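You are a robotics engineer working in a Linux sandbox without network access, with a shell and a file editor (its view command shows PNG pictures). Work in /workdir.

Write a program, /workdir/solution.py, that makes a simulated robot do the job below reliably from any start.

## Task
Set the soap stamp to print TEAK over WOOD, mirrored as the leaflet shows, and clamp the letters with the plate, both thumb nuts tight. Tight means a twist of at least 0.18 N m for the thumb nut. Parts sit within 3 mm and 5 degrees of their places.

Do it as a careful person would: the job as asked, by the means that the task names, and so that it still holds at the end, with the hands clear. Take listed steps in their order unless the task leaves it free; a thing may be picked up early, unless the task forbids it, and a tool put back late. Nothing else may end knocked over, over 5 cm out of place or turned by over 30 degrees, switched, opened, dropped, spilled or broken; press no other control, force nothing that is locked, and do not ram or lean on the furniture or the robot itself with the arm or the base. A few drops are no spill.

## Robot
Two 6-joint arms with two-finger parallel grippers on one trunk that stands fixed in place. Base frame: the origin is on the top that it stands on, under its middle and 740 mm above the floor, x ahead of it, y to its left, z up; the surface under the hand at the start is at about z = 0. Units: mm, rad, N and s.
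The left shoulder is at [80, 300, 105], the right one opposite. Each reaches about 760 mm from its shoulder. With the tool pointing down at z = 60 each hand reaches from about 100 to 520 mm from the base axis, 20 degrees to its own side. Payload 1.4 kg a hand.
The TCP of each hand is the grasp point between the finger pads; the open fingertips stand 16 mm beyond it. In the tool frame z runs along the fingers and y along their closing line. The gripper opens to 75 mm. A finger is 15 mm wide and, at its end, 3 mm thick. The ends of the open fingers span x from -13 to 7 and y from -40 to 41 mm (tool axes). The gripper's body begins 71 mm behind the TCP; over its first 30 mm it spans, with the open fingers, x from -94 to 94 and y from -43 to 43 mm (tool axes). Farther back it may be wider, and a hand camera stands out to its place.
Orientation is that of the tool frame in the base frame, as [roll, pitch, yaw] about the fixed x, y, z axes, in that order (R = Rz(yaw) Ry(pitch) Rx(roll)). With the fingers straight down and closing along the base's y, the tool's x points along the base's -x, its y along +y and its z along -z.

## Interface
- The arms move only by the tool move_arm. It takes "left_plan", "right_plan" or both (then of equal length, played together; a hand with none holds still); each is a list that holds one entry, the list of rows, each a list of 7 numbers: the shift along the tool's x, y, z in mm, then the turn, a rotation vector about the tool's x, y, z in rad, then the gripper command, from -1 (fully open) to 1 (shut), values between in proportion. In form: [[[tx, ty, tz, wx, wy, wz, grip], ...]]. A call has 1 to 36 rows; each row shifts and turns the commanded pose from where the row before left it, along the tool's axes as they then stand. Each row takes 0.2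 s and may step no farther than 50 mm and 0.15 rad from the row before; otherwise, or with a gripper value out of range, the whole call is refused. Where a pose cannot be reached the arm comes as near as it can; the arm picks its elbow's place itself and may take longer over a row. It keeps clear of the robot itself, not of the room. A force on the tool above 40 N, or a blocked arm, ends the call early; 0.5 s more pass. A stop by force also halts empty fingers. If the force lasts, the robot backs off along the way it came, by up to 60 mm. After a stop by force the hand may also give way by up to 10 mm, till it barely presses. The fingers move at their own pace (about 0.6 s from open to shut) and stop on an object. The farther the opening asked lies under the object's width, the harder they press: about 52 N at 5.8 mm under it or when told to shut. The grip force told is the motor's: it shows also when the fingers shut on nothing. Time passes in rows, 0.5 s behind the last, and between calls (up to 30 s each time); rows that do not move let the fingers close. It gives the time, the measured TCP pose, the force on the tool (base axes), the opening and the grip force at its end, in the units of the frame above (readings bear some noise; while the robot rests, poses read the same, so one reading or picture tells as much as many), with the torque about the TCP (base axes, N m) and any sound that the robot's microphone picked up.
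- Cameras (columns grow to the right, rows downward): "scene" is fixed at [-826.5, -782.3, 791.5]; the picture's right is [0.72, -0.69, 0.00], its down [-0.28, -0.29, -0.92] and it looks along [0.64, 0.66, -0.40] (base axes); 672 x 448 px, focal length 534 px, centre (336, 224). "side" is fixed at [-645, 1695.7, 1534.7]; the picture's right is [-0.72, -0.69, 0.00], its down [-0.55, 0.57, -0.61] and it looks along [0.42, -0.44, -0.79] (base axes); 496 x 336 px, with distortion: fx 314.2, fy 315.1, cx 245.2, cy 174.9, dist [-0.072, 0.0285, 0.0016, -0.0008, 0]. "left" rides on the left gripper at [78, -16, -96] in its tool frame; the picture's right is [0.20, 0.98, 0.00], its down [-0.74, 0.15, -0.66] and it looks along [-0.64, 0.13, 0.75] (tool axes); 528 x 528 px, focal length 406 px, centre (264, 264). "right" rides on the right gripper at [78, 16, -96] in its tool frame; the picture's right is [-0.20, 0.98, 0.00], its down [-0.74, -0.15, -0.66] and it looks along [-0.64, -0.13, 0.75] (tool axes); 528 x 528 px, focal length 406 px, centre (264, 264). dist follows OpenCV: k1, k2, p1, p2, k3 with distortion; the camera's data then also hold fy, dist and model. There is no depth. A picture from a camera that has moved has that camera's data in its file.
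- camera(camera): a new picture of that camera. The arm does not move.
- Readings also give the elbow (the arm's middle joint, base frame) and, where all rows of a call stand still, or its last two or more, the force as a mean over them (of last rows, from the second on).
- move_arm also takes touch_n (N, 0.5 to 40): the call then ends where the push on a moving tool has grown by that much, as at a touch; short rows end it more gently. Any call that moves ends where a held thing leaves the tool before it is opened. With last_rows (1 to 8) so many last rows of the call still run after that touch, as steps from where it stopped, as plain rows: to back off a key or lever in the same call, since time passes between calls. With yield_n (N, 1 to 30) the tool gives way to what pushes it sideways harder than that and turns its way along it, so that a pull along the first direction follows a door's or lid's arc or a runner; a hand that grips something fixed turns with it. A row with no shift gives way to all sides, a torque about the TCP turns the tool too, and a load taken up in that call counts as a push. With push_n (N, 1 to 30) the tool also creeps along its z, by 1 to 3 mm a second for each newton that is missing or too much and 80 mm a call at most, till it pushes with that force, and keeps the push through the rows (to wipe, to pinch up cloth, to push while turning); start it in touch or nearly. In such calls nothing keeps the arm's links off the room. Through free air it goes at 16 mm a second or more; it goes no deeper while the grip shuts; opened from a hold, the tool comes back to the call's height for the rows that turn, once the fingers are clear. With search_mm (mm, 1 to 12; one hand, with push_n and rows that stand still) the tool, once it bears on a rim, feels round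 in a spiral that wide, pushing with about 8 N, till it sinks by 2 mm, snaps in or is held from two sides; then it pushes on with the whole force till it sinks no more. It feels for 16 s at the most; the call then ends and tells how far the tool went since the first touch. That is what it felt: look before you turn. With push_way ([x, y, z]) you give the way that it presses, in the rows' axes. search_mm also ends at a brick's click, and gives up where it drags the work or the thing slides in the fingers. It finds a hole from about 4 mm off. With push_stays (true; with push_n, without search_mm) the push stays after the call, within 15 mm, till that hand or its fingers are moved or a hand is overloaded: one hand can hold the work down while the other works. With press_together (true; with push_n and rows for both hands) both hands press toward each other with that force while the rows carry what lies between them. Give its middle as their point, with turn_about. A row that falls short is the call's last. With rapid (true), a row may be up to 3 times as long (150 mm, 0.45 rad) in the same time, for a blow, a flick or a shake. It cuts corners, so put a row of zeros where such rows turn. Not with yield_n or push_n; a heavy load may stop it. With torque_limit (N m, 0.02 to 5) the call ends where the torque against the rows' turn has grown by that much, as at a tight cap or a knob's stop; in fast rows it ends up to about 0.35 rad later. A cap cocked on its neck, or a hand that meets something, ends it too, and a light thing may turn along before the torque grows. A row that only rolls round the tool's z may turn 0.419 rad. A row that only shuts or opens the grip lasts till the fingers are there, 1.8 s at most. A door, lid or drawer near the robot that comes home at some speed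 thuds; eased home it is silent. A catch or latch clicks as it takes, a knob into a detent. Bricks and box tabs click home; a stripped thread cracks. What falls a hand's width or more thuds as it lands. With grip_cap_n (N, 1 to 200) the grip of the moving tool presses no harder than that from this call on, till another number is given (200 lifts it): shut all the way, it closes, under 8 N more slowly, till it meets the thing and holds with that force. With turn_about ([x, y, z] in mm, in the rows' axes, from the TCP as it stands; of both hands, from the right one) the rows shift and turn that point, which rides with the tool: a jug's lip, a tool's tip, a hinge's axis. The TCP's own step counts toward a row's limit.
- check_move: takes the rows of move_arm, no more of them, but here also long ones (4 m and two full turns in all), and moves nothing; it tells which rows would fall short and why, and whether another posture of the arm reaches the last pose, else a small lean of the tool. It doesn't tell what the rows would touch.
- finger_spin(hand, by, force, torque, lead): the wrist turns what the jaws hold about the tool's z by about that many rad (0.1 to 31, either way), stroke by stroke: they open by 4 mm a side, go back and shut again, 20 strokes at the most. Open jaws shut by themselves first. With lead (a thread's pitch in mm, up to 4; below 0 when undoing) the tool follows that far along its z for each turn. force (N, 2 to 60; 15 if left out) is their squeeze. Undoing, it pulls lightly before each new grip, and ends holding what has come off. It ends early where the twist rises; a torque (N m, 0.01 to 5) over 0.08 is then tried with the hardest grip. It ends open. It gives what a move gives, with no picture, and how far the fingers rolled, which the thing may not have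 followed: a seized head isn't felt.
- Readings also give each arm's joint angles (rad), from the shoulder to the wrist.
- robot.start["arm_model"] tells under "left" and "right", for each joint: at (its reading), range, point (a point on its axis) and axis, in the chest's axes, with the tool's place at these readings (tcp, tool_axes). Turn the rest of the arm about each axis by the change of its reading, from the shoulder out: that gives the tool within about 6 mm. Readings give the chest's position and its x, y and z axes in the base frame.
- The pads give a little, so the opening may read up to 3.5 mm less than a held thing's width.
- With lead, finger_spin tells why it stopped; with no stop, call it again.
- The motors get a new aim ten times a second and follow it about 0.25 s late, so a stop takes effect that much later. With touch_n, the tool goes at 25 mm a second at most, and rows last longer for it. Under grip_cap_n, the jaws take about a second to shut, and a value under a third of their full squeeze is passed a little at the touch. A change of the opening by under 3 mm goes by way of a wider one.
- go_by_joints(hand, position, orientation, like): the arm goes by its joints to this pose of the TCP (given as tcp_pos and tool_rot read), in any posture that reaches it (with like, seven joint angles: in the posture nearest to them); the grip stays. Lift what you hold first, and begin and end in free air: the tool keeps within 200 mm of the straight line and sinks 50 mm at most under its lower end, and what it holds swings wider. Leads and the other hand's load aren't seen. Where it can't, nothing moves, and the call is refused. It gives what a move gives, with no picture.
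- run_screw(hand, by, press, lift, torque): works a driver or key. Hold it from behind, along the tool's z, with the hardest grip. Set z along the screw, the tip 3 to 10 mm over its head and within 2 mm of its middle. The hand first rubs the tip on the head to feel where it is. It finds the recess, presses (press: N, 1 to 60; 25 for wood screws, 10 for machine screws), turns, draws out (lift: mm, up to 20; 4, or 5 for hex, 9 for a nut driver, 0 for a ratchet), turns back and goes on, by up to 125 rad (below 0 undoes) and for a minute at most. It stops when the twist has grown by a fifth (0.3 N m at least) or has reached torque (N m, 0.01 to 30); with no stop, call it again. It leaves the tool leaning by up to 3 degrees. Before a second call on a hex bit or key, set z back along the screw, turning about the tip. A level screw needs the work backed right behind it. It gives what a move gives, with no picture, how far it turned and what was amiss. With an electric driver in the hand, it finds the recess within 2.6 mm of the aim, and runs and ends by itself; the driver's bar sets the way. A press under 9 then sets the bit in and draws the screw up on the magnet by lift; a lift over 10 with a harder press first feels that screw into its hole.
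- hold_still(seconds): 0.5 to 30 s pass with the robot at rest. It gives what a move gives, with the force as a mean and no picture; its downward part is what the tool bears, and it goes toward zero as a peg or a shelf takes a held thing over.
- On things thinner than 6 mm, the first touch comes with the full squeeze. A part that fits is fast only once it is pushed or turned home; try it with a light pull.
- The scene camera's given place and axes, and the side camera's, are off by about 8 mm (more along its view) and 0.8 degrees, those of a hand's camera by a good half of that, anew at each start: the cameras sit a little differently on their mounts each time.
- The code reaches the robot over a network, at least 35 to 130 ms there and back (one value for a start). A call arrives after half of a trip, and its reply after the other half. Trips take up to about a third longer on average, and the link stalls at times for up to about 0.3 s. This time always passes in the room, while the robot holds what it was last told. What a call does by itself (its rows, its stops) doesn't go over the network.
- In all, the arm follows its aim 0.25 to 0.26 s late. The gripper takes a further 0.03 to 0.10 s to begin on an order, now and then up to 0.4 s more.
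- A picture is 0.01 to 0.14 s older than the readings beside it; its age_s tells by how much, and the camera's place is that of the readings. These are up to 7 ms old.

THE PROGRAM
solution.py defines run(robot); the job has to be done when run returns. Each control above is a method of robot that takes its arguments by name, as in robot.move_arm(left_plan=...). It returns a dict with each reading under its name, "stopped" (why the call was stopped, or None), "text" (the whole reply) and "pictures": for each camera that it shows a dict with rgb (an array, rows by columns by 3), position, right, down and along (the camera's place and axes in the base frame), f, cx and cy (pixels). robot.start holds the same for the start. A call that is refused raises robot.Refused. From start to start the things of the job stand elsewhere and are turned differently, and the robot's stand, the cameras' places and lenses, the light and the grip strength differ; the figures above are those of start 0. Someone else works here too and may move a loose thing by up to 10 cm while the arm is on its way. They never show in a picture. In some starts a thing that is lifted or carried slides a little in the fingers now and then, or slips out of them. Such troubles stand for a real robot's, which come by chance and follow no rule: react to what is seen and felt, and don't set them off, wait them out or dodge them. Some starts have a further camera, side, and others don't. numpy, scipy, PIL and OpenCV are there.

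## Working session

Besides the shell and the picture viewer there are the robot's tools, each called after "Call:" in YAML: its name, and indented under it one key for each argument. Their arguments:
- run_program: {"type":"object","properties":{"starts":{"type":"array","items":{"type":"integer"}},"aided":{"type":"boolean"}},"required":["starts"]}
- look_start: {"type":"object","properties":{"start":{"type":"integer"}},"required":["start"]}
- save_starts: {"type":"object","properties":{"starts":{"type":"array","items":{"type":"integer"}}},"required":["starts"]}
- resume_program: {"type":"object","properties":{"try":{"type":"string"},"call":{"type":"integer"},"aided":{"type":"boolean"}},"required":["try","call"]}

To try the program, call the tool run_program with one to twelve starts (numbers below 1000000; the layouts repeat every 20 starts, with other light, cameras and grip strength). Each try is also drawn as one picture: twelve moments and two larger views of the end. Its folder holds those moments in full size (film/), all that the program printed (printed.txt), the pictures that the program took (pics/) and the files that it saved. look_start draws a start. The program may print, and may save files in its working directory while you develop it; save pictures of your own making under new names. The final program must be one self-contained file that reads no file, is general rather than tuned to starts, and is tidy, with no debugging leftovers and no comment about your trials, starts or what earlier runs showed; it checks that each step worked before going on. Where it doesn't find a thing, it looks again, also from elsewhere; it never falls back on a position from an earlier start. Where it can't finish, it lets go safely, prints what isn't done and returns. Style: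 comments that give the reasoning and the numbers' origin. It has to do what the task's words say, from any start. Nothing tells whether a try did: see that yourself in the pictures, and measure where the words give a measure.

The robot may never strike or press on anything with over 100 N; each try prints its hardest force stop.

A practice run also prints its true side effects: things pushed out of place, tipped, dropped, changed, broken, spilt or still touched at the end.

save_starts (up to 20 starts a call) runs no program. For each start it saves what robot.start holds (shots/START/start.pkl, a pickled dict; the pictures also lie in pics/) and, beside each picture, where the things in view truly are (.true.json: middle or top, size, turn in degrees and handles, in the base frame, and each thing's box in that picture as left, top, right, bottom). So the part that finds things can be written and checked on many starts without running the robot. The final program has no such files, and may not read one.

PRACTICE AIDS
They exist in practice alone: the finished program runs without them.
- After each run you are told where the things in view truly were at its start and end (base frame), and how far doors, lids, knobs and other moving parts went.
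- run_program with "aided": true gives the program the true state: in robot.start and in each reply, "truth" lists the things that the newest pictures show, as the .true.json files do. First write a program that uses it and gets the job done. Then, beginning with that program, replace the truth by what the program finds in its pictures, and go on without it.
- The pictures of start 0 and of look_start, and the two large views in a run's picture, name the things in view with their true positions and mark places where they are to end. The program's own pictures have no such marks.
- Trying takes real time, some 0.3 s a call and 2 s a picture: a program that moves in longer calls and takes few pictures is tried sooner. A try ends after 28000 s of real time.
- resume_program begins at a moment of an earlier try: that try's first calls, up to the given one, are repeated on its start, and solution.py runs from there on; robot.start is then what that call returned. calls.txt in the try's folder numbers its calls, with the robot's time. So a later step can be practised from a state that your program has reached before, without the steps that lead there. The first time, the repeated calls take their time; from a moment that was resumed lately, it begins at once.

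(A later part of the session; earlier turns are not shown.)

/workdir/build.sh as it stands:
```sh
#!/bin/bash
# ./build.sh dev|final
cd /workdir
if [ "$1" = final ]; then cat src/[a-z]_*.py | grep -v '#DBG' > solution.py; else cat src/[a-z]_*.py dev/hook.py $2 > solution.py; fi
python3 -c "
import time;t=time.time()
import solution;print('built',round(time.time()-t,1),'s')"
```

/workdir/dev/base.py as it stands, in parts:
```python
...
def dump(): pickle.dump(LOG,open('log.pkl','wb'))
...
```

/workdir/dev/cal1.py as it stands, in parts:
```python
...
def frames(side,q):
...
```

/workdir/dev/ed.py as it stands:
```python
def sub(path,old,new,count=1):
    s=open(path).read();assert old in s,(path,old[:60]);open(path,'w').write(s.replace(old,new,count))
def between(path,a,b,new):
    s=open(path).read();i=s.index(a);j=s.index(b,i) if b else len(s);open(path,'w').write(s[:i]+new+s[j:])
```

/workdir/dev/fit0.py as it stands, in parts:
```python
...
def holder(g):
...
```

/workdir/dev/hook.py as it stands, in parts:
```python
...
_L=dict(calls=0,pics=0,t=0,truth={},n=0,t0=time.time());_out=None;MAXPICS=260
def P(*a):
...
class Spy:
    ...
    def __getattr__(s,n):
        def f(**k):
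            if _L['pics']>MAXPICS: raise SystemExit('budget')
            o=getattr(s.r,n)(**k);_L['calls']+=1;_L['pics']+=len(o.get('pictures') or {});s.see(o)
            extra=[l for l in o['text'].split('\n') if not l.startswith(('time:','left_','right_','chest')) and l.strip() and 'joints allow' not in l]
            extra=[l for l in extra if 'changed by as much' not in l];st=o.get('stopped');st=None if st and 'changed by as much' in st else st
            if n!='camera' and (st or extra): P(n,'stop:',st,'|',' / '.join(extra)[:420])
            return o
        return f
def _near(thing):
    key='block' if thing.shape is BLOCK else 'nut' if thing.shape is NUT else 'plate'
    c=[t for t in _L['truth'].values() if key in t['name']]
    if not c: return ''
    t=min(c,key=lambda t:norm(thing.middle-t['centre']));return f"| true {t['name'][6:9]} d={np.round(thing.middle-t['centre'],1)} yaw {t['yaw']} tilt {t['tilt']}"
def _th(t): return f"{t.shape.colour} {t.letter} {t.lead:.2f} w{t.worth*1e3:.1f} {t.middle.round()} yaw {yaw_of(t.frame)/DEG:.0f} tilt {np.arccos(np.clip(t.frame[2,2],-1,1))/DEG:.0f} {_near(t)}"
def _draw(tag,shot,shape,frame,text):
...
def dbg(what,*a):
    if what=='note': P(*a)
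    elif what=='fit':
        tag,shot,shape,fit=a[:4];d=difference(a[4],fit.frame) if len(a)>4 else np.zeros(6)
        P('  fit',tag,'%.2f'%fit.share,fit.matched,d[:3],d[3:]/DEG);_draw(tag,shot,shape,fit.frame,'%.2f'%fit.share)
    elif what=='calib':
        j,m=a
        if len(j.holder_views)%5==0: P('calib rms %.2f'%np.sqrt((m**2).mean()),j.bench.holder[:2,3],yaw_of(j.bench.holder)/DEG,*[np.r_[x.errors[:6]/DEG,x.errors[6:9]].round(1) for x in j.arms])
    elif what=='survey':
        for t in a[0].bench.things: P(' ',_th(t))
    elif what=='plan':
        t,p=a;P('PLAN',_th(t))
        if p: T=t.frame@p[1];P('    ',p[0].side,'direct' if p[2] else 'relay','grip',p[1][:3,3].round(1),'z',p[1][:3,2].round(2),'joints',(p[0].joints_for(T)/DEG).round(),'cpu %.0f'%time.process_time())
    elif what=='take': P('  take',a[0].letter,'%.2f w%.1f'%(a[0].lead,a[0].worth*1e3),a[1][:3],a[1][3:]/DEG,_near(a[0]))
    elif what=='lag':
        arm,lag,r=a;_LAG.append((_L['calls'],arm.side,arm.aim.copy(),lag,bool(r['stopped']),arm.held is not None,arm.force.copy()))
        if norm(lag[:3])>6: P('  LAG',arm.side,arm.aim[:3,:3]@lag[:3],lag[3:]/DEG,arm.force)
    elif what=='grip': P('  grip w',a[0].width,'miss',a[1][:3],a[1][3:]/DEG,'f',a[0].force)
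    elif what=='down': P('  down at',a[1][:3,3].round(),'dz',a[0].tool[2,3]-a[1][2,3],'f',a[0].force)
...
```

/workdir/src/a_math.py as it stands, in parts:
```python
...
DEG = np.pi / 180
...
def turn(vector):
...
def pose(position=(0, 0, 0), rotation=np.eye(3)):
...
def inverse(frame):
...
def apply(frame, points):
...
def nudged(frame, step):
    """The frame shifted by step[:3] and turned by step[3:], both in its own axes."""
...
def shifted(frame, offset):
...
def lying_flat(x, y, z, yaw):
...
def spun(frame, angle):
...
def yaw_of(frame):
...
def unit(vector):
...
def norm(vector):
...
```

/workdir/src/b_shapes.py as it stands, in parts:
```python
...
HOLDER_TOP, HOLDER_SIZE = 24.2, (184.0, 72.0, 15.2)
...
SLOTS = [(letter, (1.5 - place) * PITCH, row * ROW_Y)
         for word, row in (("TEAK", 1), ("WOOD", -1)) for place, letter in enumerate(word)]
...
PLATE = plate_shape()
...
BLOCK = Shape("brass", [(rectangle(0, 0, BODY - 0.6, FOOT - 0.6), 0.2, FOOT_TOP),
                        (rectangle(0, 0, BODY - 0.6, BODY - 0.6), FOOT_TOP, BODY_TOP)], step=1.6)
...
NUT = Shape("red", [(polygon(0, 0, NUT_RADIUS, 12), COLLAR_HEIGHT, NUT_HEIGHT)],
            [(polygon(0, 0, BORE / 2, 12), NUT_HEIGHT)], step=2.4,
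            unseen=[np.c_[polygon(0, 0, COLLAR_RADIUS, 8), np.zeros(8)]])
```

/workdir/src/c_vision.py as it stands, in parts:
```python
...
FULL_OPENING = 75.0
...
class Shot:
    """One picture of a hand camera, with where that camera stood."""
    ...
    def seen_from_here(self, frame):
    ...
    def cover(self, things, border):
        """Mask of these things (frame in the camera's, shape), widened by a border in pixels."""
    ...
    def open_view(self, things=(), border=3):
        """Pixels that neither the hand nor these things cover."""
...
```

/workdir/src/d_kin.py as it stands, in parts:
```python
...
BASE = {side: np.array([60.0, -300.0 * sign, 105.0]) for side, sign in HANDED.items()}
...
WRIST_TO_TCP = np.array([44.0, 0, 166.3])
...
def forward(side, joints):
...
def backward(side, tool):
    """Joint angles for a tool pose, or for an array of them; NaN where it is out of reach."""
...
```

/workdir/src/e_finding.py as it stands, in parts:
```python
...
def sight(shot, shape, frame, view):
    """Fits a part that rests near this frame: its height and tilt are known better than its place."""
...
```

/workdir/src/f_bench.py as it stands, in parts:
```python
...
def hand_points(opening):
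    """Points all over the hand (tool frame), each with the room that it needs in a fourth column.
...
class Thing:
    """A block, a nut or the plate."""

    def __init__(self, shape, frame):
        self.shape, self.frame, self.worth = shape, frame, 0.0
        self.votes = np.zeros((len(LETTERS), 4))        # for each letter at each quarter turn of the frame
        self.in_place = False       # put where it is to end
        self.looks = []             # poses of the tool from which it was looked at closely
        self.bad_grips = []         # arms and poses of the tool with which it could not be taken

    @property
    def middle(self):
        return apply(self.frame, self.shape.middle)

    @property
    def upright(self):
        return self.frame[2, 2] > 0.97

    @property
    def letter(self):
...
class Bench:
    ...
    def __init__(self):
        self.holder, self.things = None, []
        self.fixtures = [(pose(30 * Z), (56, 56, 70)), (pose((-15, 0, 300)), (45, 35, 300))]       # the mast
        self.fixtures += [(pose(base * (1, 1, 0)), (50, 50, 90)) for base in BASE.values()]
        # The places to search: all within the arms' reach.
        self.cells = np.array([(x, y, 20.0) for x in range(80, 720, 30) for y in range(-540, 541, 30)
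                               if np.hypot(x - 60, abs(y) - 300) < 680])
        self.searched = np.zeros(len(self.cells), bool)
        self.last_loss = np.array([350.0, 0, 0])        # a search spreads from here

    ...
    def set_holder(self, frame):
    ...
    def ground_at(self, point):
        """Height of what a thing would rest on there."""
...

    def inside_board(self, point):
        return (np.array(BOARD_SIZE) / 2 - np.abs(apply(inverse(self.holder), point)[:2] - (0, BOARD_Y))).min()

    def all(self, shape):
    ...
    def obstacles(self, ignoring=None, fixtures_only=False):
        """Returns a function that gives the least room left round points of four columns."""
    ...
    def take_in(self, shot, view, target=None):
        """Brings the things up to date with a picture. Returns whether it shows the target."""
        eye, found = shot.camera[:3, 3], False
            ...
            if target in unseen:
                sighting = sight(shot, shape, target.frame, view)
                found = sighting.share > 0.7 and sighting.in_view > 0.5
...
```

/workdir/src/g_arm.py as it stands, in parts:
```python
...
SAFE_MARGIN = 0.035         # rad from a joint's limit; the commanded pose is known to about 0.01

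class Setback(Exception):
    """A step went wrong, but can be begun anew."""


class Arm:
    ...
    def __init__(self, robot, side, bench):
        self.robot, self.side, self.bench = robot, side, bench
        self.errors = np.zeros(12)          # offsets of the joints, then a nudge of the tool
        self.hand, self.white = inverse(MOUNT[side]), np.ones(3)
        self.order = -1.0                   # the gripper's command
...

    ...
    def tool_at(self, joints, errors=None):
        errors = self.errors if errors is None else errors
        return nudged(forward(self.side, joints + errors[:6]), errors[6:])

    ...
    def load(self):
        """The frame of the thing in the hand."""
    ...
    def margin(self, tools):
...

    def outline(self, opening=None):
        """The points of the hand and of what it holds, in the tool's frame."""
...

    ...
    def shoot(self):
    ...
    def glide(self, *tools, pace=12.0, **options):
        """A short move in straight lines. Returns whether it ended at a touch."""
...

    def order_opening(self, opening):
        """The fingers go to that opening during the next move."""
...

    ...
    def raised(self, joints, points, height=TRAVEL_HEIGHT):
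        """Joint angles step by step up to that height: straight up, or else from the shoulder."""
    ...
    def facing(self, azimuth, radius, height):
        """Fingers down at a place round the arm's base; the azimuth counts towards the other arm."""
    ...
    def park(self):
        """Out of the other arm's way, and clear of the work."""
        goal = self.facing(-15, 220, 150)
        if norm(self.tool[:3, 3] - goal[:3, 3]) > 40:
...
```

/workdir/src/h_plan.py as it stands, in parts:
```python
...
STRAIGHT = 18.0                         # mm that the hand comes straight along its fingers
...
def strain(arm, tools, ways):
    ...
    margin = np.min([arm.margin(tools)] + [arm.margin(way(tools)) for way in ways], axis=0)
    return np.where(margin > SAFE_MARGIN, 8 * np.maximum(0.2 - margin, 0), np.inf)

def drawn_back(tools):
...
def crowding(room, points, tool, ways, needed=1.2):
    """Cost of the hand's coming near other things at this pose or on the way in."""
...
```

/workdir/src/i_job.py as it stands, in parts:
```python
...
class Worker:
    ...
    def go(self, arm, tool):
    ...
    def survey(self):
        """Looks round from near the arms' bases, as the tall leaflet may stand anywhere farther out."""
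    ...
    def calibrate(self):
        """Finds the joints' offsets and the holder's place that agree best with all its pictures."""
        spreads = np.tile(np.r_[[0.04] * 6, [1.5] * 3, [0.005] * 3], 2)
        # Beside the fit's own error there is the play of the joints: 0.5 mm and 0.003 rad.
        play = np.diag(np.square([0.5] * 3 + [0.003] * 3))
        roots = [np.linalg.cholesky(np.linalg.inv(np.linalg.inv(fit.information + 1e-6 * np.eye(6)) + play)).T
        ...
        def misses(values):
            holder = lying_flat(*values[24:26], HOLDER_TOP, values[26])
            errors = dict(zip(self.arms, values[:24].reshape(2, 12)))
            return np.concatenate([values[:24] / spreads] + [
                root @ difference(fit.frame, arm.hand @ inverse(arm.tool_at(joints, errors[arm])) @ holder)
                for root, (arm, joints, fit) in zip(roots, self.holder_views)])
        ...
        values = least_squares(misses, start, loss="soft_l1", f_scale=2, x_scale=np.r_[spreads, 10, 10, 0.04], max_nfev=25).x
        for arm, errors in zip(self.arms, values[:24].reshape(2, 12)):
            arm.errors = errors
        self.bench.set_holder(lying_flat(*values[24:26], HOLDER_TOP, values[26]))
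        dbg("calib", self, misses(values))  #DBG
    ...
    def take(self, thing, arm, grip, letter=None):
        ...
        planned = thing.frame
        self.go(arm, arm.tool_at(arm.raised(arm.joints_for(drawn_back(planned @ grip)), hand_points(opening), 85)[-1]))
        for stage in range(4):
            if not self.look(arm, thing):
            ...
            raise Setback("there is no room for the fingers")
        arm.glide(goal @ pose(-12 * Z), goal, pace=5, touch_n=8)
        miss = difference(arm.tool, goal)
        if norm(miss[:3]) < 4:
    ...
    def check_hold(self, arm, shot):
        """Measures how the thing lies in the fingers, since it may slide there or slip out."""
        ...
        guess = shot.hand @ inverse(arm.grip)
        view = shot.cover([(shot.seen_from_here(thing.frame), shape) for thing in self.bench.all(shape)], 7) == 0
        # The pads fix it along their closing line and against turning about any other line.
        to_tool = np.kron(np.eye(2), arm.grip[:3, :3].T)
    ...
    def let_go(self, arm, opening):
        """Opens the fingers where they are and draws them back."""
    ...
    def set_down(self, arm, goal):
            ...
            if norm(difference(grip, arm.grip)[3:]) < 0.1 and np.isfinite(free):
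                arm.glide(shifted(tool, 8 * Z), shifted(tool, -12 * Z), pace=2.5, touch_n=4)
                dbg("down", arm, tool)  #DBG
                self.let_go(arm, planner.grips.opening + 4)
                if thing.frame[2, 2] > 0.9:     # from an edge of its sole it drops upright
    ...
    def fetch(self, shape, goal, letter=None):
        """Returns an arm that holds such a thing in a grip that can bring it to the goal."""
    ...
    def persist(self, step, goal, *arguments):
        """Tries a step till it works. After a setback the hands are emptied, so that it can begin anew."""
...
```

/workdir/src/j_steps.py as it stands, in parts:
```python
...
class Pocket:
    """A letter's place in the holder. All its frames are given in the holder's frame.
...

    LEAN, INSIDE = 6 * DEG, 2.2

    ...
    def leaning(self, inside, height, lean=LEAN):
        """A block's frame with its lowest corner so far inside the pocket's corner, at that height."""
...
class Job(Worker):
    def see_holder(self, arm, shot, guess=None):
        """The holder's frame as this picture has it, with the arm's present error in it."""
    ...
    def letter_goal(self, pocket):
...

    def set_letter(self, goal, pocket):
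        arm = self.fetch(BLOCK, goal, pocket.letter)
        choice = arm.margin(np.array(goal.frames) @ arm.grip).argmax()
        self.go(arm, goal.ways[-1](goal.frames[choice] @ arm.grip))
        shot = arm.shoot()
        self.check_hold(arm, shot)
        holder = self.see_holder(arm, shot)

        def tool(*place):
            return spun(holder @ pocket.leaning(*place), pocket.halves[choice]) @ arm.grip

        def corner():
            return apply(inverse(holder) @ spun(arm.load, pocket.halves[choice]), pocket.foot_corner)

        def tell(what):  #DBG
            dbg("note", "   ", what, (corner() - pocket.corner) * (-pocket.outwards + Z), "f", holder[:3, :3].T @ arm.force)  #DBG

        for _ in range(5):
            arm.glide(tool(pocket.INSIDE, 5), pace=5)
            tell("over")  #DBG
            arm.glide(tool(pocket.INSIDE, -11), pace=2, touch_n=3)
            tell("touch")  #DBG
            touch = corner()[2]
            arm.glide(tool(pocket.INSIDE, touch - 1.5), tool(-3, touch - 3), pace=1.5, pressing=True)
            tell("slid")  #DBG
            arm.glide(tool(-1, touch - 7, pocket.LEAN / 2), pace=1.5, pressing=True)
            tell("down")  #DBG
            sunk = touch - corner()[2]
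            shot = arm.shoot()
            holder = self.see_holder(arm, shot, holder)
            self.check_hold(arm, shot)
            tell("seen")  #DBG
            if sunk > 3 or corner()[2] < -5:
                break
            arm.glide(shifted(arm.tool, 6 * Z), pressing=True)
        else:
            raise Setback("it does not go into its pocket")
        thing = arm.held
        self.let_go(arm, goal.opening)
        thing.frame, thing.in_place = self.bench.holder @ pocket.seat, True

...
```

```bash
cd /workdir; python3 - <<'E'
import sys;sys.path.insert(0,'dev')
from ed import *
g='src/g_arm.py'
sub(g,'''class Setback(Exception):''','''# Where an arm truly is differs from its readings by offsets of the six joints, a nudge of the tool
# and a nudge of the whole arm. Gravity bends the shoulder down and tips the trunk a little.
USUAL_ERRORS = np.r_[0, 0.015, 0, 0, 0, 0, 1.3, 0, -1.5, 0, 0, 0, 0, 0, 0, 0, -0.014, 0]
ERROR_SPREADS = np.r_[[0.025] * 6, [0.8] * 3, [0.003] * 3, 5, 3, 2, 0.005, 0.01, 0.015]


class Setback(Exception):''')
sub(g,'''        self.errors = np.zeros(12)          # offsets of the joints, then a nudge of the tool
''','''        self.errors = USUAL_ERRORS
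''')
between(g,'''        return nudged(forward(self.side, joints + errors[:6]), errors[6:])''','''    @property
    def joints(self):''','''        return nudged(nudged(np.eye(4), errors[12:]) @ forward(self.side, joints + errors[:6]), errors[6:12])

    def joints_for(self, tools):
        of_tool, of_arm = (inverse(nudged(np.eye(4), nudge)) for nudge in (self.errors[6:12], self.errors[12:]))
        return backward(self.side, of_arm @ tools @ of_tool) - self.errors[:6]

''')
sub(g,'''    def outline(self, opening=None):''','''    def keeps_off_robot(self, tools):
        """Whether the forearm stays clear of the mast, and the hand of the other arm."""
        other = BASE[self.side][:2] * (1, -1)
        wrists = tools[..., :3, 3] - tools[..., :3, :3] @ WRIST_TO_TCP
        room = np.minimum(*(np.linalg.norm(place[..., :2] - other, axis=-1) for place in (wrists, tools[..., :3, 3])))
        return (room > 220) & (self.joints_for(tools)[..., 0] < 80 * DEG)

    def outline(self, opening=None):''')
sub(g,'''    def order_opening(self, opening):''','''    def relax(self):
        """Takes the command back to where the tool is, so that it presses on nothing."""
        self.glide(self.tool, pace=4, pressing=True)

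    def order_opening(self, opening):''')
sub(g,'self.facing(-15, 220, 150)','self.facing(-40, 170, 160)')
h='src/h_plan.py'
sub(h,'''    return np.where(margin > SAFE_MARGIN, 8 *''','''    return np.where((margin > SAFE_MARGIN) & arm.keeps_off_robot(tools), 8 *''')
i='src/i_job.py'
between(i,'''        spreads = np.tile(''','''        # Beside the fit's''','''        spreads, usual = np.tile(ERROR_SPREADS, 2), np.tile(USUAL_ERRORS, 2)
''')
between(i,'''            holder = lying_flat(*values[24:26]''','''                root @ difference''','''            holder = lying_flat(*values[-3:-1], HOLDER_TOP, values[-1])
            errors = dict(zip(self.arms, values[:-3].reshape(2, -1)))
            return np.concatenate([(values[:-3] - usual) / spreads] + [
''')
sub(i,"values[:24].reshape(2, 12)):","values[:-3].reshape(2, -1)):")
sub(i,"lying_flat(*values[24:26], HOLDER_TOP, values[26]))","lying_flat(*values[-3:-1], HOLDER_TOP, values[-1]))")
sub(i,'''the joints: 0.5 mm and 0.003 rad.
        play = np.diag(np.square([0.5] * 3 + [0.003] * 3))''','''the joints: 0.4 mm and 0.002 rad.
        play = np.diag(np.square([0.4] * 3 + [0.002] * 3))''')
sub(i,'''        self.go(arm, arm.tool_at(arm.raised(arm.joints_for(drawn_back(planned @ grip)), hand_points(opening), 85)[-1]))
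''','''        # Drawn back along its fingers, the hand has the thing in view however it is tilted.
        room, points = self.bench.obstacles(), hand_points(FULL_OPENING)
        lookouts = [planned @ grip @ pose(-back * Z) for back in (65, 50, 35)]
        lookouts = [tool for tool in lookouts if arm.margin(tool) > SAFE_MARGIN and crowding(room, points, tool, []) < 1]
        try:
            self.go(arm, (lookouts + [planned @ grip @ pose(-STRAIGHT * Z)])[0])
        except Setback:
            thing.bad_grips.append((arm.side, planned @ grip))
            raise
''')
sub(i,'''        arm.glide(goal @ pose(-12 * Z), goal, pace=5, touch_n=8)
''','''        arm.glide(goal @ pose(-12 * Z), goal, pace=5)
''')
sub(i,'''        view = shot.cover([(shot.seen_from_here(thing.frame), shape) for thing in self.bench.all(shape)], 7) == 0
''','''        view = shot.open_view([(shot.seen_from_here(thing.frame), shape) for thing in self.bench.all(shape)], 3)
''')
sub(i,'''                arm.glide(shifted(tool, 8 * Z), shifted(tool, -12 * Z), pace=2.5, touch_n=4)
                dbg("down", arm, tool)  #DBG
''','''                # The arm gives about 0.6 mm for each newton, so it needs no stop on the force.
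                tool = shifted(tool, (self.bench.ground_at(tool[:3, 3]) - 4 - apply(
                    tool @ inverse(arm.grip), thing.shape.corners)[:, 2].min()) * Z)
                arm.glide(shifted(tool, 12 * Z), tool, pace=3, pressing=True)
                dbg("down", arm, tool)  #DBG
                arm.glide(shifted(arm.tool, -0.5 * Z), pace=4, pressing=True)
''')
f='src/f_bench.py'
sub(f,"sighting = sight(shot, shape, target.frame, view)","sighting = sight(shot, shape, self.at_rest(target, eye), view)")
sub(f,'''    def inside_board(self, point):''','''    def at_rest(self, thing, eye):
        """The thing's frame, brought down to the ground along the line of sight if it is near it."""
        frame = thing.frame
        if thing.upright:
            level = turn(np.cross(frame[:3, 2], Z)) @ frame[:3, :3]
            frame = pose(thing.middle - level @ thing.shape.middle, level)
        gap = apply(frame, thing.shape.corners)[:, 2].min() - self.ground_at(thing.middle)
        ray = unit(thing.middle - eye)
        return shifted(frame, ray * gap / max(-ray[2], 0.5)) if abs(gap) < 4.5 else frame

    def inside_board(self, point):''')
sub(f,"(pose((-15, 0, 300)), (45, 35, 300))]","(pose((-15, 0, 300)), (45, 35, 300))]")
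E
grep -n "sign \* swing" src/d_kin.py; grep -n "def ground_at" -A10 src/f_bench.py | head -5; cat runs/009_start5/log.txt | sed -n 1,70p | cut -c1-200
```

```text
20:    return pose(BASE[side], turn(sign * swing * Z)) @ pose(wrist + tool @ WRIST_TO_TCP, tool)
40:    return np.stack([sign * swing, shoulder, elbow, pitch + np.pi - shoulder - elbow,
116:    def ground_at(self, point):
117-        """Height of what a thing would rest on there."""
118-        for plate in self.all(PLATE):
119-            if (np.abs(apply(inverse(plate.frame), point)[:2]) < PLATE.corners.max(0)[:2] - 4).all():
120-                return plate.frame[2, 3] + PLATE_SIZE[2]
[c33 p17 t46]   fit calib 0.90 183 [0. 0. 0.] [0. 0. 0.]
[c35 p18 t51]   fit calib 0.87 206 [0. 0. 0.] [0. 0. 0.]
[c37 p19 t55]   fit calib 0.98 184 [0. 0. 0.] [0. 0. 0.]
[c39 p20 t59]   fit calib 0.96 235 [0. 0. 0.] [0. 0. 0.]
[c41 p21 t63]   fit calib 0.85 193 [0. 0. 0.] [0. 0. 0.]
[c41 p21 t63] calib rms 0.90 [346.85 -36.75] -91.0 [0. 0. 0. 0. 0. 0. 0. 0. 0.] [ 0.   1.  -1.1  0.6 -1.1  0.2  0.  -1.2  1.1]
[c44 p22 t71]   fit calib 0.96 203 [0. 0. 0.] [0. 0. 0.]
[c46 p23 t75]   fit calib 0.98 229 [0. 0. 0.] [0. 0. 0.]
[c48 p24 t80]   fit calib 1.00 190 [0. 0. 0.] [0. 0. 0.]
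[c51 p25 t89]   fit calib 0.84 185 [0. 0. 0.] [0. 0. 0.]
[c53 p26 t93]   fit calib 0.98 233 [0. 0. 0.] [0. 0. 0.]
[c53 p26 t93] calib rms 1.05 [343.53 -38.16] -91.59 [-2.8  0.6  0.5  2.3 -1.5  0.8  1.6  1.1 -2.1] [ 0.4  0.8 -0.7  0.4 -1.1  0.1 -0.  -1.2  0.6]
[c53 p26 t93]   steel None 0.00 w0.0 [229. -35.  22.] yaw -92 tilt 0 | true  pl d=[-3.4 -5.  -0.5] yaw -90.0 tilt 0
[c53 p26 t93]   brass O 0.38 w4.7 [ 356. -263.   27.] yaw 121 tilt 1 | true  o  d=[-12.9 -11.6   0.9] yaw 122.0 tilt 0
[c53 p26 t93]   brass N 4.54 w4.5 [ 388. -317.   24.] yaw 88 tilt 1 | true  n  d=[-14.3 -12.   -2. ] yaw -90.0 tilt 0
[c53 p26 t93]   brass A 1.99 w3.7 [ 447. -274.   23.] yaw 22 tilt 1 | true  a  d=[-13.4 -14.2  -2.6] yaw 25.0 tilt 0
[c53 p26 t93]   brass T 4.51 w3.9 [ 241. -223.   24.] yaw 144 tilt 0 | true  t  d=[-10.9  -5.6  -1.7] yaw 147.0 tilt 0
[c53 p26 t93]   brass O 1.60 w3.5 [172.  45.  27.] yaw 118 tilt 1 | true  o  d=[-3.4 -6.3  1.3] yaw -61.0 tilt 0
[c53 p26 t93]   red None 0.00 w4.9 [419. -33.  16.] yaw 2 tilt 2 | true nut d=[ -3.5 -12.   -0.6] yaw 123.0 tilt 0
[c53 p26 t93]   red None 0.00 w3.1 [170. -95.  11.] yaw -55 tilt 16 | true nut d=[-1.9  0.6 -5.5] yaw 96.0 tilt 0
[c53 p26 t93]   brass D 2.19 w3.6 [ 303. -363.   25.] yaw 157 tilt 0 | true  d  d=[-16.2  -7.1  -0.9] yaw 161.0 tilt 0
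[c53 p26 t93]   brass L 3.59 w4.3 [400. 185.  21.] yaw -93 tilt 1 | true  l  d=[-1.8 -5.4 -5.2] yaw -90.0 tilt 0
[c53 p26 t93]   brass I 2.62 w3.8 [335. 240.  24.] yaw 87 tilt 1 | true  i  d=[-2.4 -5.2 -1.5] yaw 90.0 tilt 0
[c53 p26 t93]   brass W 2.60 w4.2 [311. 281.  23.] yaw 43 tilt 1 | true  w  d=[-0.4 -5.  -2.7] yaw 45.0 tilt 0
[c53 p26 t93]   brass K 3.12 w4.7 [447.  34.  23.] yaw -63 tilt 1 | true  k  d=[ -0.7 -10.9  -3.1] yaw -60.0 tilt 0
[c53 p26 t93]   brass E 1.94 w3.7 [199. 214.  23.] yaw -7 tilt 1 | true  e  d=[-0.  -3.6 -2.6] yaw -5.0 tilt 0
[c53 p26 t93] PLAN brass T 4.51 w3.9 [ 241. -223.   24.] yaw 144 tilt 0 | true  t  d=[-10.9  -5.6  -1.7] yaw 147.0 tilt 0
[c53 p26 t93]      right direct grip [ 3.  -0.  35.7] z [-0.14  0.   -0.99] joints [ 21. -13. 134.  52.  98.  53.] cpu 14
[c55 p27 t107]   take T 4.40 w5.0 [-0.65 -0.36  1.08] [0.44 0.57 0.36] | true  t  d=[-10.2  -5.5  -0.6] yaw 147.0 tilt 0
[c57 p28 t109]   take T 4.29 w4.9 [ 0.87 -0.84  2.22] [ 1.03  1.03 -0.25] | true  t  d=[-11.1  -4.    0.5] yaw 147.0 tilt 0
[c59 p29 t111]   take T 4.35 w4.4 [ 0.55 -1.21  1.9 ] [-0.2   1.03  1.16] | true  t  d=[-10.8  -4.2   0.2] yaw 147.0 tilt 0
[c61 p30 t112]   take T 4.21 w5.0 [ 0.59 -0.53  2.67] [ 0.92  1.13 -0.09] | true  t  d=[-11.1  -4.4   1. ] yaw 147.0 tilt 0
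[c64 p30 t118]   grip w 13.1 miss [-0.6   0.69  0.67] [ 0.32 -0.02 -0.1 ] f [-0.1 -0.4  0.1]
[c66 p31 t119]   fit hold 0.62 81 [-0.16 -0.1  -0.36] [-0.34 -1.32  0.58]
[c68 p32 t126]   fit hold 0.60 77 [-0.39  0.27 -0.44] [-2.13  0.58 -0.17]
[c68 p32 t126]   fit holder 0.96 133 [ 0.49 -0.42 -0.04] [-0.19  0.45  0.07]
[c69 p32 t128]     over [1.68 2.88 4.06] f [-1.66  2.16  0.09]
[c70 p32 t129]     touch [1.96 3.02 0.27] f [0.79 0.22 0.21]
[c71 p32 t131]     slid [ 1.07  1.87 -0.73] f [ 1.81 -1.26  2.91]
[c72 p32 t135]   LAG right [-2.02 -3.09  6.41] [-0.04  0.37  0.07] [ 1.   2.  11.7]
[c72 p32 t135]     down [ 2.16  1.04 -0.29] f [-2.12  0.91 11.69]
[c73 p33 t135]   fit holder 0.97 133 [ 1.25  1.03 -1.85] [ 0.02 -0.09 -0.24]
[c73 p33 t135]   fit hold 0.55 71 [-0.13  0.02  0.09] [-0.51  0.18 -0.24]
[c73 p33 t135]     seen [1.1  2.66 0.9 ] f [-2.1   0.9  11.69]
[c75 p33 t138]     over [2.62 1.25 5.87] f [ 1.54 -1.35 -0.19]
[c76 p33 t140]     touch [2.21 0.71 1.86] f [ 1.04 -1.17 -1.  ]
[c77 p33 t142]     slid [0.11 0.23 0.09] f [ 2.35 -1.53 -0.59]
[c78 p33 t146]     down [ 0.55  0.1  -4.72] f [-1.79  2.24  3.7 ]
[c79 p34 t146]   fit holder 0.95 142 [-1.15 -0.62  1.46] [0.09 0.06 0.15]
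[c79 p34 t146]   fit hold 0.44 57 [-0.08 -0.23 -0.34] [-0.61 -0.22  0.15]
[c79 p34 t146]     seen [ 1.79  0.78 -7.09] f [-1.79  2.25  3.69]
[c81 p34 t148] PLAN brass E 1.94 w3.7 [199. 214.  23.] yaw -7 tilt 1 | true  e  d=[-0.  -3.6 -2.6] yaw -5.0 tilt 0
[c81 p34 t148]      left direct grip [-6.   0.  35.7] z [ 0.14  0.   -0.99] joints [ 28. -22. 140.  54.  93.  21.] cpu 17
[c84 p35 t156]   take E 2.46 w4.4 [1.16 0.08 2.05] [ 1.09 -0.36  0.8 ] | true  e  d=[ 1.  -3.9 -0.6] yaw -5.0 tilt 0
[c86 p36 t158]   take E 2.60 w4.6 [1.4  0.07 2.07] [ 0.92 -0.42  0.64] | true  e  d=[ 1.3 -3.9 -0.6] yaw -5.0 tilt 0
[c88 p37 t160]   take E 2.64 w4.7 [ 1.45 -0.04  1.98] [ 0.8  -0.39  0.46] | true  e  d=[ 1.3 -4.  -0.6] yaw -5.0 tilt 0
[c90 p38 t161]   take E 2.68 w5.0 [ 1.29 -0.49  2.54] [ 0.72 -0.51 -0.02] | true  e  d=[ 1.1 -4.4 -0.1] yaw -5.0 tilt 0
[c93 p38 t167]   grip w 13.1 miss [-0.02  0.68  0.88] [-0.01  0.34 -0.13] f [-0.4 -0.2 -0.4]
[c95 p39 t168]   fit hold 0.60 77 [ 0.12 -0.76  0.67] [-2.27 -0.04 -0.29]
[c97 p40 t173]   fit hold 0.61 31 [-0.04 -0.37  0.09] [ 1.6   0.17 -0.02]
[c97 p40 t173]   fit holder 0.99 142 [ 0.55 -1.72  0.39] [-0.2  -0.24 -0.1 ]
[c98 p40 t175]     over [1.74 1.12 6.24] f [-1.56 -1.44 -1.2 ]
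[c99 p40 t176]     touch [2.47 2.19 3.73] f [ 0.42 -0.89 -0.7 ]
[c100 p40 t178]     slid [-1.76 -2.47  2.72] f [-2.05 -1.95 -2.3 ]
[c101 p40 t182]     down [-1.17 -0.61 -0.21] f [-1.94 -1.96  0.1 ]
[c102 p41 t182]   fit holder 1.00 136 [ 0.02 -0.01 -0.64] [-0.1   0.13  0.02]
[c102 p41 t182]   fit hold 0.64 29 [-0.22 -0.07  0.15] [ 0.88 -0.12  0.2 ]
[c102 p41 t182]     seen [-1.71 -0.62  0.79] f [-1.94 -1.96  0.09]
[c104 p41 t184] PLAN brass A 1.99 w3.7 [ 447. -274.   23.] yaw 22 tilt 1 | true  a  d=[-13.4 -14.2  -2.6] yaw 25.0 tilt 0
[c104 p41 t184]      right relay grip [-0.  -1.5 36. ] z [ 0.  0. -1.] joints [  13.   24.   93.   59.   91. -103.] cpu 20
```

```bash
cd /workdir; python3 - <<'E'
import sys;sys.path.insert(0,'dev')
from ed import *
i='src/i_job.py'
sub(i,'''                tool = shifted(tool, (self.bench.ground_at(tool[:3, 3]) - 4 - apply(
                    tool @ inverse(arm.grip), thing.shape.corners)[:, 2].min()) * Z)
''','''                corners = apply(tool @ inverse(arm.grip), thing.shape.corners)
                tool = shifted(tool, (self.bench.ground_at(corners.mean(0)) - 4 - corners[:, 2].min()) * Z)
''')
j='src/j_steps.py'
sub(j,"LEAN, INSIDE = 6 * DEG, 2.2","LEAN, INSIDE = 6 * DEG, np.array([2.7, 3.2, 0])")
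between(j,'''    def set_letter(self, goal, pocket):''',None,'''    def set_letter(self, goal, pocket):
        arm = self.fetch(BLOCK, goal, pocket.letter)
        choice = arm.margin(np.array(goal.frames) @ arm.grip).argmax()
        for _ in range(6):
            self.go(arm, goal.ways[-1](goal.frames[choice] @ arm.grip))
            shot = arm.shoot()
            self.check_hold(arm, shot)
            if self.insert(arm, pocket, self.see_holder(arm, shot), pocket.halves[choice]):
                break
            arm.glide(shifted(arm.tool, 10 * Z), pressing=True)
        else:
            raise Setback("it does not go into its pocket")
        thing = arm.held
        arm.relax()
        self.let_go(arm, goal.opening)
        thing.frame, thing.in_place = self.bench.holder @ pocket.seat, True

    def insert(self, arm, pocket, holder, half):
        """Feels the block's foot into its pocket. Returns whether it has sunk in."""

        def tool(*place):
            return spun(holder @ pocket.leaning(*place), half) @ arm.grip

        def corner():
            return apply(inverse(holder) @ spun(arm.load, half), pocket.foot_corner)

        def tell(what):  #DBG
            dbg("note", "   ", what, (corner() - pocket.corner) * (-pocket.outwards + Z), "f", holder[:3, :3].T @ arm.force)  #DBG

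        arm.glide(tool(pocket.INSIDE, 4), pace=5)
        tell("over")  #DBG
        arm.glide(tool(pocket.INSIDE, -5), pace=2.5, pressing=True)
        tell("touch")  #DBG
        touch = corner()[2]
        arm.glide(tool(pocket.INSIDE, touch - 0.7), tool(-3.5, touch - 1.2), pace=1.5, pressing=True)
        tell("slid")  #DBG
        arm.glide(tool(-3, touch - 4), tool(-1, touch - 9, pocket.LEAN / 3), pace=1.5, pressing=True)
        tell("down")  #DBG
        return corner()[2] < min(touch - 3.5, -3.5) or corner()[2] < -6


def run(robot):
    job = Job(robot)
    job.survey()
    dbg("state", job, "survey")  #DBG
    for slot in SLOTS:
        pocket = Pocket(*slot)
        job.persist(job.set_letter, job.letter_goal(pocket), pocket)
    for arm in job.arms:
        arm.park()
    dbg("state", job, "letters")  #DBG
''')
k='dev/hook.py'
sub(k,"if len(j.holder_views)%5==0: P('calib rms %.2f'%np.sqrt((m**2).mean()),j.bench.holder[:2,3],yaw_of(j.bench.holder)/DEG,*[np.r_[x.errors[:6]/DEG,x.errors[6:9]].round(1) for x in j.arms])",
"if len(j.holder_views)%10==0: P('calib rms %.2f'%np.sqrt((m**2).mean()),j.bench.holder[:2,3],yaw_of(j.bench.holder)/DEG,*[np.r_[x.errors[:6]/DEG,x.errors[12:15],x.errors[15:]/DEG].round(1) for x in j.arms]);_L['bench']=j.bench")
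between(k,"def _near(thing):","def _th(t)",'''def _gauge():
    h=[t for t in _L['truth'].values() if t['name']=='type holder']
    if not h or 'bench' not in _L: return np.eye(4)
    return lying_flat(*h[0]['centre'][:2],HOLDER_TOP,h[0]['yaw']*DEG)@inverse(_L['bench'].holder)
def _near(thing):
    key='block' if thing.shape is BLOCK else 'nut' if thing.shape is NUT else 'plate'
    c=[t for t in _L['truth'].values() if key in t['name']]
    if not c: return ''
    m=apply(_gauge(),thing.middle)
    t=min(c,key=lambda t:norm(m-t['centre']));return f"| true {t['name'][6:9]} d={np.round(m-t['centre'],1)} yaw {t['yaw']} tilt {t['tilt']}"
_SH={'brass':BLOCK,'red':NUT,'steel':PLATE}
def _save(j,tag):
    def th(t): return {**t.__dict__,'shape':t.shape.colour}
    S=dict(arms=[{**{k:v for k,v in a.__dict__.items() if k not in('robot','bench')},'open_shot':a.open_shot.__dict__,'held':a.held and th(a.held)} for a in j.arms],
           bench={**j.bench.__dict__,'things':[th(t) for t in j.bench.things]},truth=_L['truth'])
    pickle.dump(S,open(f'state_{tag}.pkl','wb'));P('STATE',tag,'at call',_L['calls'])
def _load(robot,path):
    S=pickle.load(open(path,'rb'));j=Job(robot)
    def th(d):
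        t=Thing(_SH[d['shape']],d['frame']);t.__dict__.update({**d,'shape':t.shape});return t
    j.bench.__dict__.update({**S['bench'],'things':[th(d) for d in S['bench']['things']]});j.bench.set_holder(j.bench.holder)
    for a,d in zip(j.arms,S['arms']):
        s=Shot.__new__(Shot);s.__dict__.update(d['open_shot']);a.__dict__.update({**d,'open_shot':s,'held':d['held'] and th(d['held'])})
    _L['bench']=j.bench;_L['truth']=S['truth'];return j
''')
sub(k,"    elif what=='survey':","    elif what=='state': _save(*a)\n    elif what=='survey':")
sub(k,"if n!='camera' and (st or extra)","if n!='camera' and (st or extra)")
E
cat > dev/x2.py <<'E'
MAXPICS=300
_ins=Job.insert
def _insert(self,arm,pocket,holder,half):
    for rep in range(3):
        ok=_ins(self,arm,pocket,holder,half)
        arm.shoot();c=[t for t in _L['truth'].values() if 'block' in t['name']]
        t=min(c,key=lambda t:norm(apply(_gauge(),apply(arm.load,BLOCK.middle))-t['centre']))
        P('RESULT',pocket.letter,ok,t['name'][7],'z',t['centre'][2],'tilt',t['tilt'])
        if rep==2: return ok
        arm.glide(shifted(arm.tool,10*Z),pressing=True)
        self.go(arm,shifted(spun(holder@pocket.leaning(0,-5),half)@arm.grip,15*Z-5*holder[:3,0]))
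        shot=arm.shoot();self.check_hold(arm,shot);holder=self.see_holder(arm,shot)
Job.insert=_insert
E
./build.sh dev dev/x2.py
```

```text
built 0.7 s
```

Call:
run_program:
  starts: [4,5,6,7]
  aided: true

```text
start 4: the program ran to its end; ended at 949 s after 517 calls; force stops 0; side effects: st d7 is still touched; picture: runs/010_start4/film.png
truly, at the start (base frame, mm): letter t block middle [289.0, -167.0, 26.0], turned 76.0 degrees; letter e block middle [225.0, 29.0, 26.0], turned -62.0 degrees; letter a block middle [363.0, -283.0, 26.0], turned -49.0 degrees; letter k block middle [347.0, 290.0, 26.0], turned -56.0 degrees; letter w block middle [477.0, 425.0, 26.0], turned -52.0 degrees; letter o block middle [459.0, 29.0, 26.0], turned -93.0 degrees; letter o block middle [493.0, -13.0, 26.0], turned 37.0 degrees; letter d block middle [413.0, -227.0, 26.0], turned -170.0 degrees; keeper plate middle [282.0, 70.0, 22.0], turned -90.0 degrees; thumb nut middle [294.0, 287.0, 17.0], turned 36.0 degrees; thumb nut middle [470.0, 162.0, 17.0], turned -9.0 degrees; letter i block middle [387.0, 345.0, 26.0], turned 90.0 degrees; letter l block middle [452.0, 290.0, 26.0], turned -90.0 degrees; letter n block middle [452.0, -205.0, 26.0], turned -90.0 degrees; type holder middle [397.0, 70.0, 24.0], turned -90.0 degrees; stamp board middle [367.0, 70.0, 10.0], turned -90.0 degrees
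truly, at the end (base frame, mm): letter t block middle [415.0, 44.0, 34.0], turned -91.0 degrees; letter e block middle [415.0, 62.0, 34.0], turned -90.0 degrees; letter a block middle [415.0, 80.0, 34.0], turned -90.0 degrees; letter k block middle [415.0, 98.0, 34.0], turned -90.0 degrees; letter w block middle [381.0, 44.0, 34.0], turned -90.0 degrees; letter o block middle [381.0, 62.0, 34.0], turned -90.0 degrees; letter o block middle [381.0, 80.0, 34.0], turned 89.0 degrees; letter d block middle [379.0, 109.0, 91.0], turned -92.0 degrees; keeper plate middle [282.0, 71.0, 22.0], turned -90.0 degrees; thumb nut middle [294.0, 287.0, 17.0], turned 36.0 degrees; thumb nut middle [470.0, 162.0, 17.0], turned -9.0 degrees; type holder middle [398.0, 71.0, 24.0], turned -90.0 degrees; stamp board middle [367.0, 70.0, 10.0], turned -90.0 degrees; letter l block middle [452.0, 290.0, 26.0], turned -90.0 degrees; leaflet middle [632.0, 70.0, 133.0], turned -90.0 degrees; letter i block middle [387.0, 345.0, 26.0], turned 90.0 degrees
solution.py:313: RuntimeWarning: invalid value encountered in cast
  column, row = np.clip(np.round(pixels), 0, self.size - 1).astype(int).T
IndexError: index -9223372036854775808 is out of bounds for axis 0 with size 528

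start 5: the program ran to its end; ended at 723 s after 409 calls; force stops 0; side effects: none; picture: runs/010_start5/film.png
truly, at the start (base frame, mm): letter t block middle [252.0, -217.0, 26.0], turned 147.0 degrees; letter e block middle [199.0, 218.0, 26.0], turned -5.0 degrees; letter a block middle [460.0, -260.0, 26.0], turned 25.0 degrees; letter k block middle [448.0, 45.0, 26.0], turned -60.0 degrees; letter w block middle [311.0, 286.0, 26.0], turned 45.0 degrees; letter o block middle [369.0, -251.0, 26.0], turned 122.0 degrees; letter o block middle [175.0, 51.0, 26.0], turned -61.0 degrees; letter d block middle [319.0, -356.0, 26.0], turned 161.0 degrees; keeper plate middle [232.0, -30.0, 22.0], turned -90.0 degrees; thumb nut middle [172.0, -96.0, 17.0], turned 96.0 degrees; thumb nut middle [422.0, -21.0, 17.0], turned 123.0 degrees; letter n block middle [402.0, -305.0, 26.0], turned -90.0 degrees; letter i block middle [337.0, 245.0, 26.0], turned 90.0 degrees; letter l block middle [402.0, 190.0, 26.0], turned -90.0 degrees; type holder middle [347.0, -30.0, 24.0], turned -90.0 degrees; stamp board middle [317.0, -30.0, 10.0], turned -90.0 degrees
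truly, at the end (base frame, mm): letter t block middle [364.0, -57.0, 34.0], turned -90.0 degrees; letter e block middle [365.0, -38.0, 34.0], turned -90.0 degrees; letter a block middle [365.0, -20.0, 34.0], turned -90.0 degrees; letter k block middle [364.0, -2.0, 34.0], turned -90.0 degrees; letter w block middle [330.0, -57.0, 34.0], turned -89.0 degrees; letter o block middle [330.0, -21.0, 34.0], turned 90.0 degrees; letter o block middle [330.0, -39.0, 34.0], turned -90.0 degrees; letter d block middle [330.0, -3.0, 34.0], turned -90.0 degrees; keeper plate middle [232.0, -30.0, 22.0], turned -90.0 degrees; thumb nut middle [172.0, -96.0, 17.0], turned 96.0 degrees; thumb nut middle [422.0, -21.0, 17.0], turned 123.0 degrees; letter i block middle [337.0, 245.0, 26.0], turned 90.0 degrees; letter n block middle [402.0, -305.0, 26.0], turned -90.0 degrees; letter l block middle [402.0, 190.0, 26.0], turned -90.0 degrees; stamp board middle [317.0, -30.0, 10.0], turned -90.0 degrees; type holder middle [347.0, -30.0, 24.0], turned -90.0 degrees

start 6: the program ran to its end; ended at 782 s after 421 calls; force stops 0; side effects: none; picture: runs/010_start6/film.png
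truly, at the start (base frame, mm): letter t block middle [474.0, -37.0, 26.0], turned -168.0 degrees; letter e block middle [248.0, 202.0, 26.0], turned 8.0 degrees; letter a block middle [460.0, 133.0, 26.0], turned 12.0 degrees; letter k block middle [226.0, 141.0, 26.0], turned 20.0 degrees; letter w block middle [156.0, -80.0, 17.0], turned 175.0 degrees; letter o block middle [495.0, -301.0, 26.0], turned 160.0 degrees; letter o block middle [273.0, 93.0, 26.0], turned 49.0 degrees; letter d block middle [477.0, -133.0, 26.0], turned 126.0 degrees; keeper plate middle [282.0, -30.0, 22.0], turned -90.0 degrees; thumb nut middle [504.0, 319.0, 17.0], turned 63.0 degrees; thumb nut middle [285.0, -178.0, 17.0], turned -41.0 degrees; letter n block middle [452.0, -305.0, 26.0], turned -90.0 degrees; letter i block middle [387.0, 245.0, 26.0], turned 90.0 degrees; letter l block middle [452.0, 190.0, 26.0], turned -90.0 degrees; type holder middle [397.0, -30.0, 24.0], turned -90.0 degrees; stamp board middle [367.0, -30.0, 10.0], turned -90.0 degrees
truly, at the end (base frame, mm): letter t block middle [414.0, -57.0, 34.0], turned -90.0 degrees; letter e block middle [414.0, -39.0, 34.0], turned -90.0 degrees; letter a block middle [414.0, -21.0, 34.0], turned -90.0 degrees; letter k block middle [414.0, -2.0, 34.0], turned -90.0 degrees; letter w block middle [381.0, -56.0, 34.0], turned -91.0 degrees; letter o block middle [380.0, -20.0, 34.0], turned -90.0 degrees; letter o block middle [381.0, -38.0, 34.0], turned -89.0 degrees; letter d block middle [380.0, -2.0, 34.0], turned -90.0 degrees; keeper plate middle [282.0, -30.0, 22.0], turned -90.0 degrees; thumb nut middle [285.0, -178.0, 17.0], turned -41.0 degrees; letter i block middle [387.0, 245.0, 26.0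], turned 90.0 degrees; letter l block middle [452.0, 190.0, 26.0], turned -90.0 degrees; slat middle [147.0, -815.0, 9.0], turned -92.0 degrees; stamp board middle [367.0, -30.0, 10.0], turned -90.0 degrees

start 7: the program ran to its end; ended at 1580 s after 700 calls; force stops 0; side effects: none; picture: runs/010_start7/film.png
truly, at the start (base frame, mm): letter t block middle [373.0, -207.0, 26.0], turned 142.0 degrees; letter e block middle [439.0, 183.0, 26.0], turned 99.0 degrees; letter a block middle [414.0, -137.0, 26.0], turned -109.0 degrees; letter k block middle [448.0, -10.0, 26.0], turned -155.0 degrees; letter w block middle [294.0, 282.0, 26.0], turned 153.0 degrees; letter o block middle [273.0, -261.0, 26.0], turned -71.0 degrees; letter o block middle [286.0, 134.0, 26.0], turned -162.0 degrees; letter d block middle [363.0, -348.0, 26.0], turned 5.0 degrees; keeper plate middle [232.0, 20.0, 22.0], turned -90.0 degrees; thumb nut middle [216.0, 237.0, 17.0], turned -59.0 degrees; thumb nut middle [312.0, -341.0, 17.0], turned 53.0 degrees; letter n block middle [402.0, -255.0, 26.0], turned -90.0 degrees; letter l block middle [402.0, 240.0, 26.0], turned -90.0 degrees; letter i block middle [337.0, 295.0, 26.0], turned 90.0 degrees; type holder middle [347.0, 20.0, 24.0], turned -90.0 degrees; stamp board middle [317.0, 20.0, 10.0], turned -90.0 degrees
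truly, at the end (base frame, mm): letter t block middle [365.0, -6.0, 34.0], turned -90.0 degrees; letter e block middle [365.0, 11.0, 34.0], turned -90.0 degrees; letter a block middle [365.0, 29.0, 34.0], turned -90.0 degrees; letter k block middle [364.0, 47.0, 34.0], turned -90.0 degrees; letter w block middle [310.0, 285.0, 18.0], turned 177.0 degrees; letter o block middle [273.0, -261.0, 26.0], turned -71.0 degrees; letter o block middle [286.0, 134.0, 26.0], turned -162.0 degrees; letter d block middle [363.0, -348.0, 26.0], turned 5.0 degrees; keeper plate middle [232.0, 20.0, 22.0], turned -90.0 degrees; thumb nut middle [216.0, 237.0, 17.0], turned -59.0 degrees; thumb nut middle [312.0, -341.0, 17.0], turned 53.0 degrees; letter i block middle [337.0, 295.0, 26.0], turned 90.0 degrees; letter l block middle [402.0, 240.0, 26.0], turned -90.0 degrees; type holder middle [347.0, 20.0, 24.0], turned -90.0 degrees; stamp board middle [317.0, 20.0, 10.0], turned -90.0 degrees; letter n block middle [402.0, -255.0, 26.0], turned -90.0 degrees
truly, parts that move: door lever turns from 0 (shut) to 40 (open) degrees: -0 at the start, -0 to -0 on the way, -0 at the end
<run_path>.Failure: it lies otherwise than it seemed to
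```

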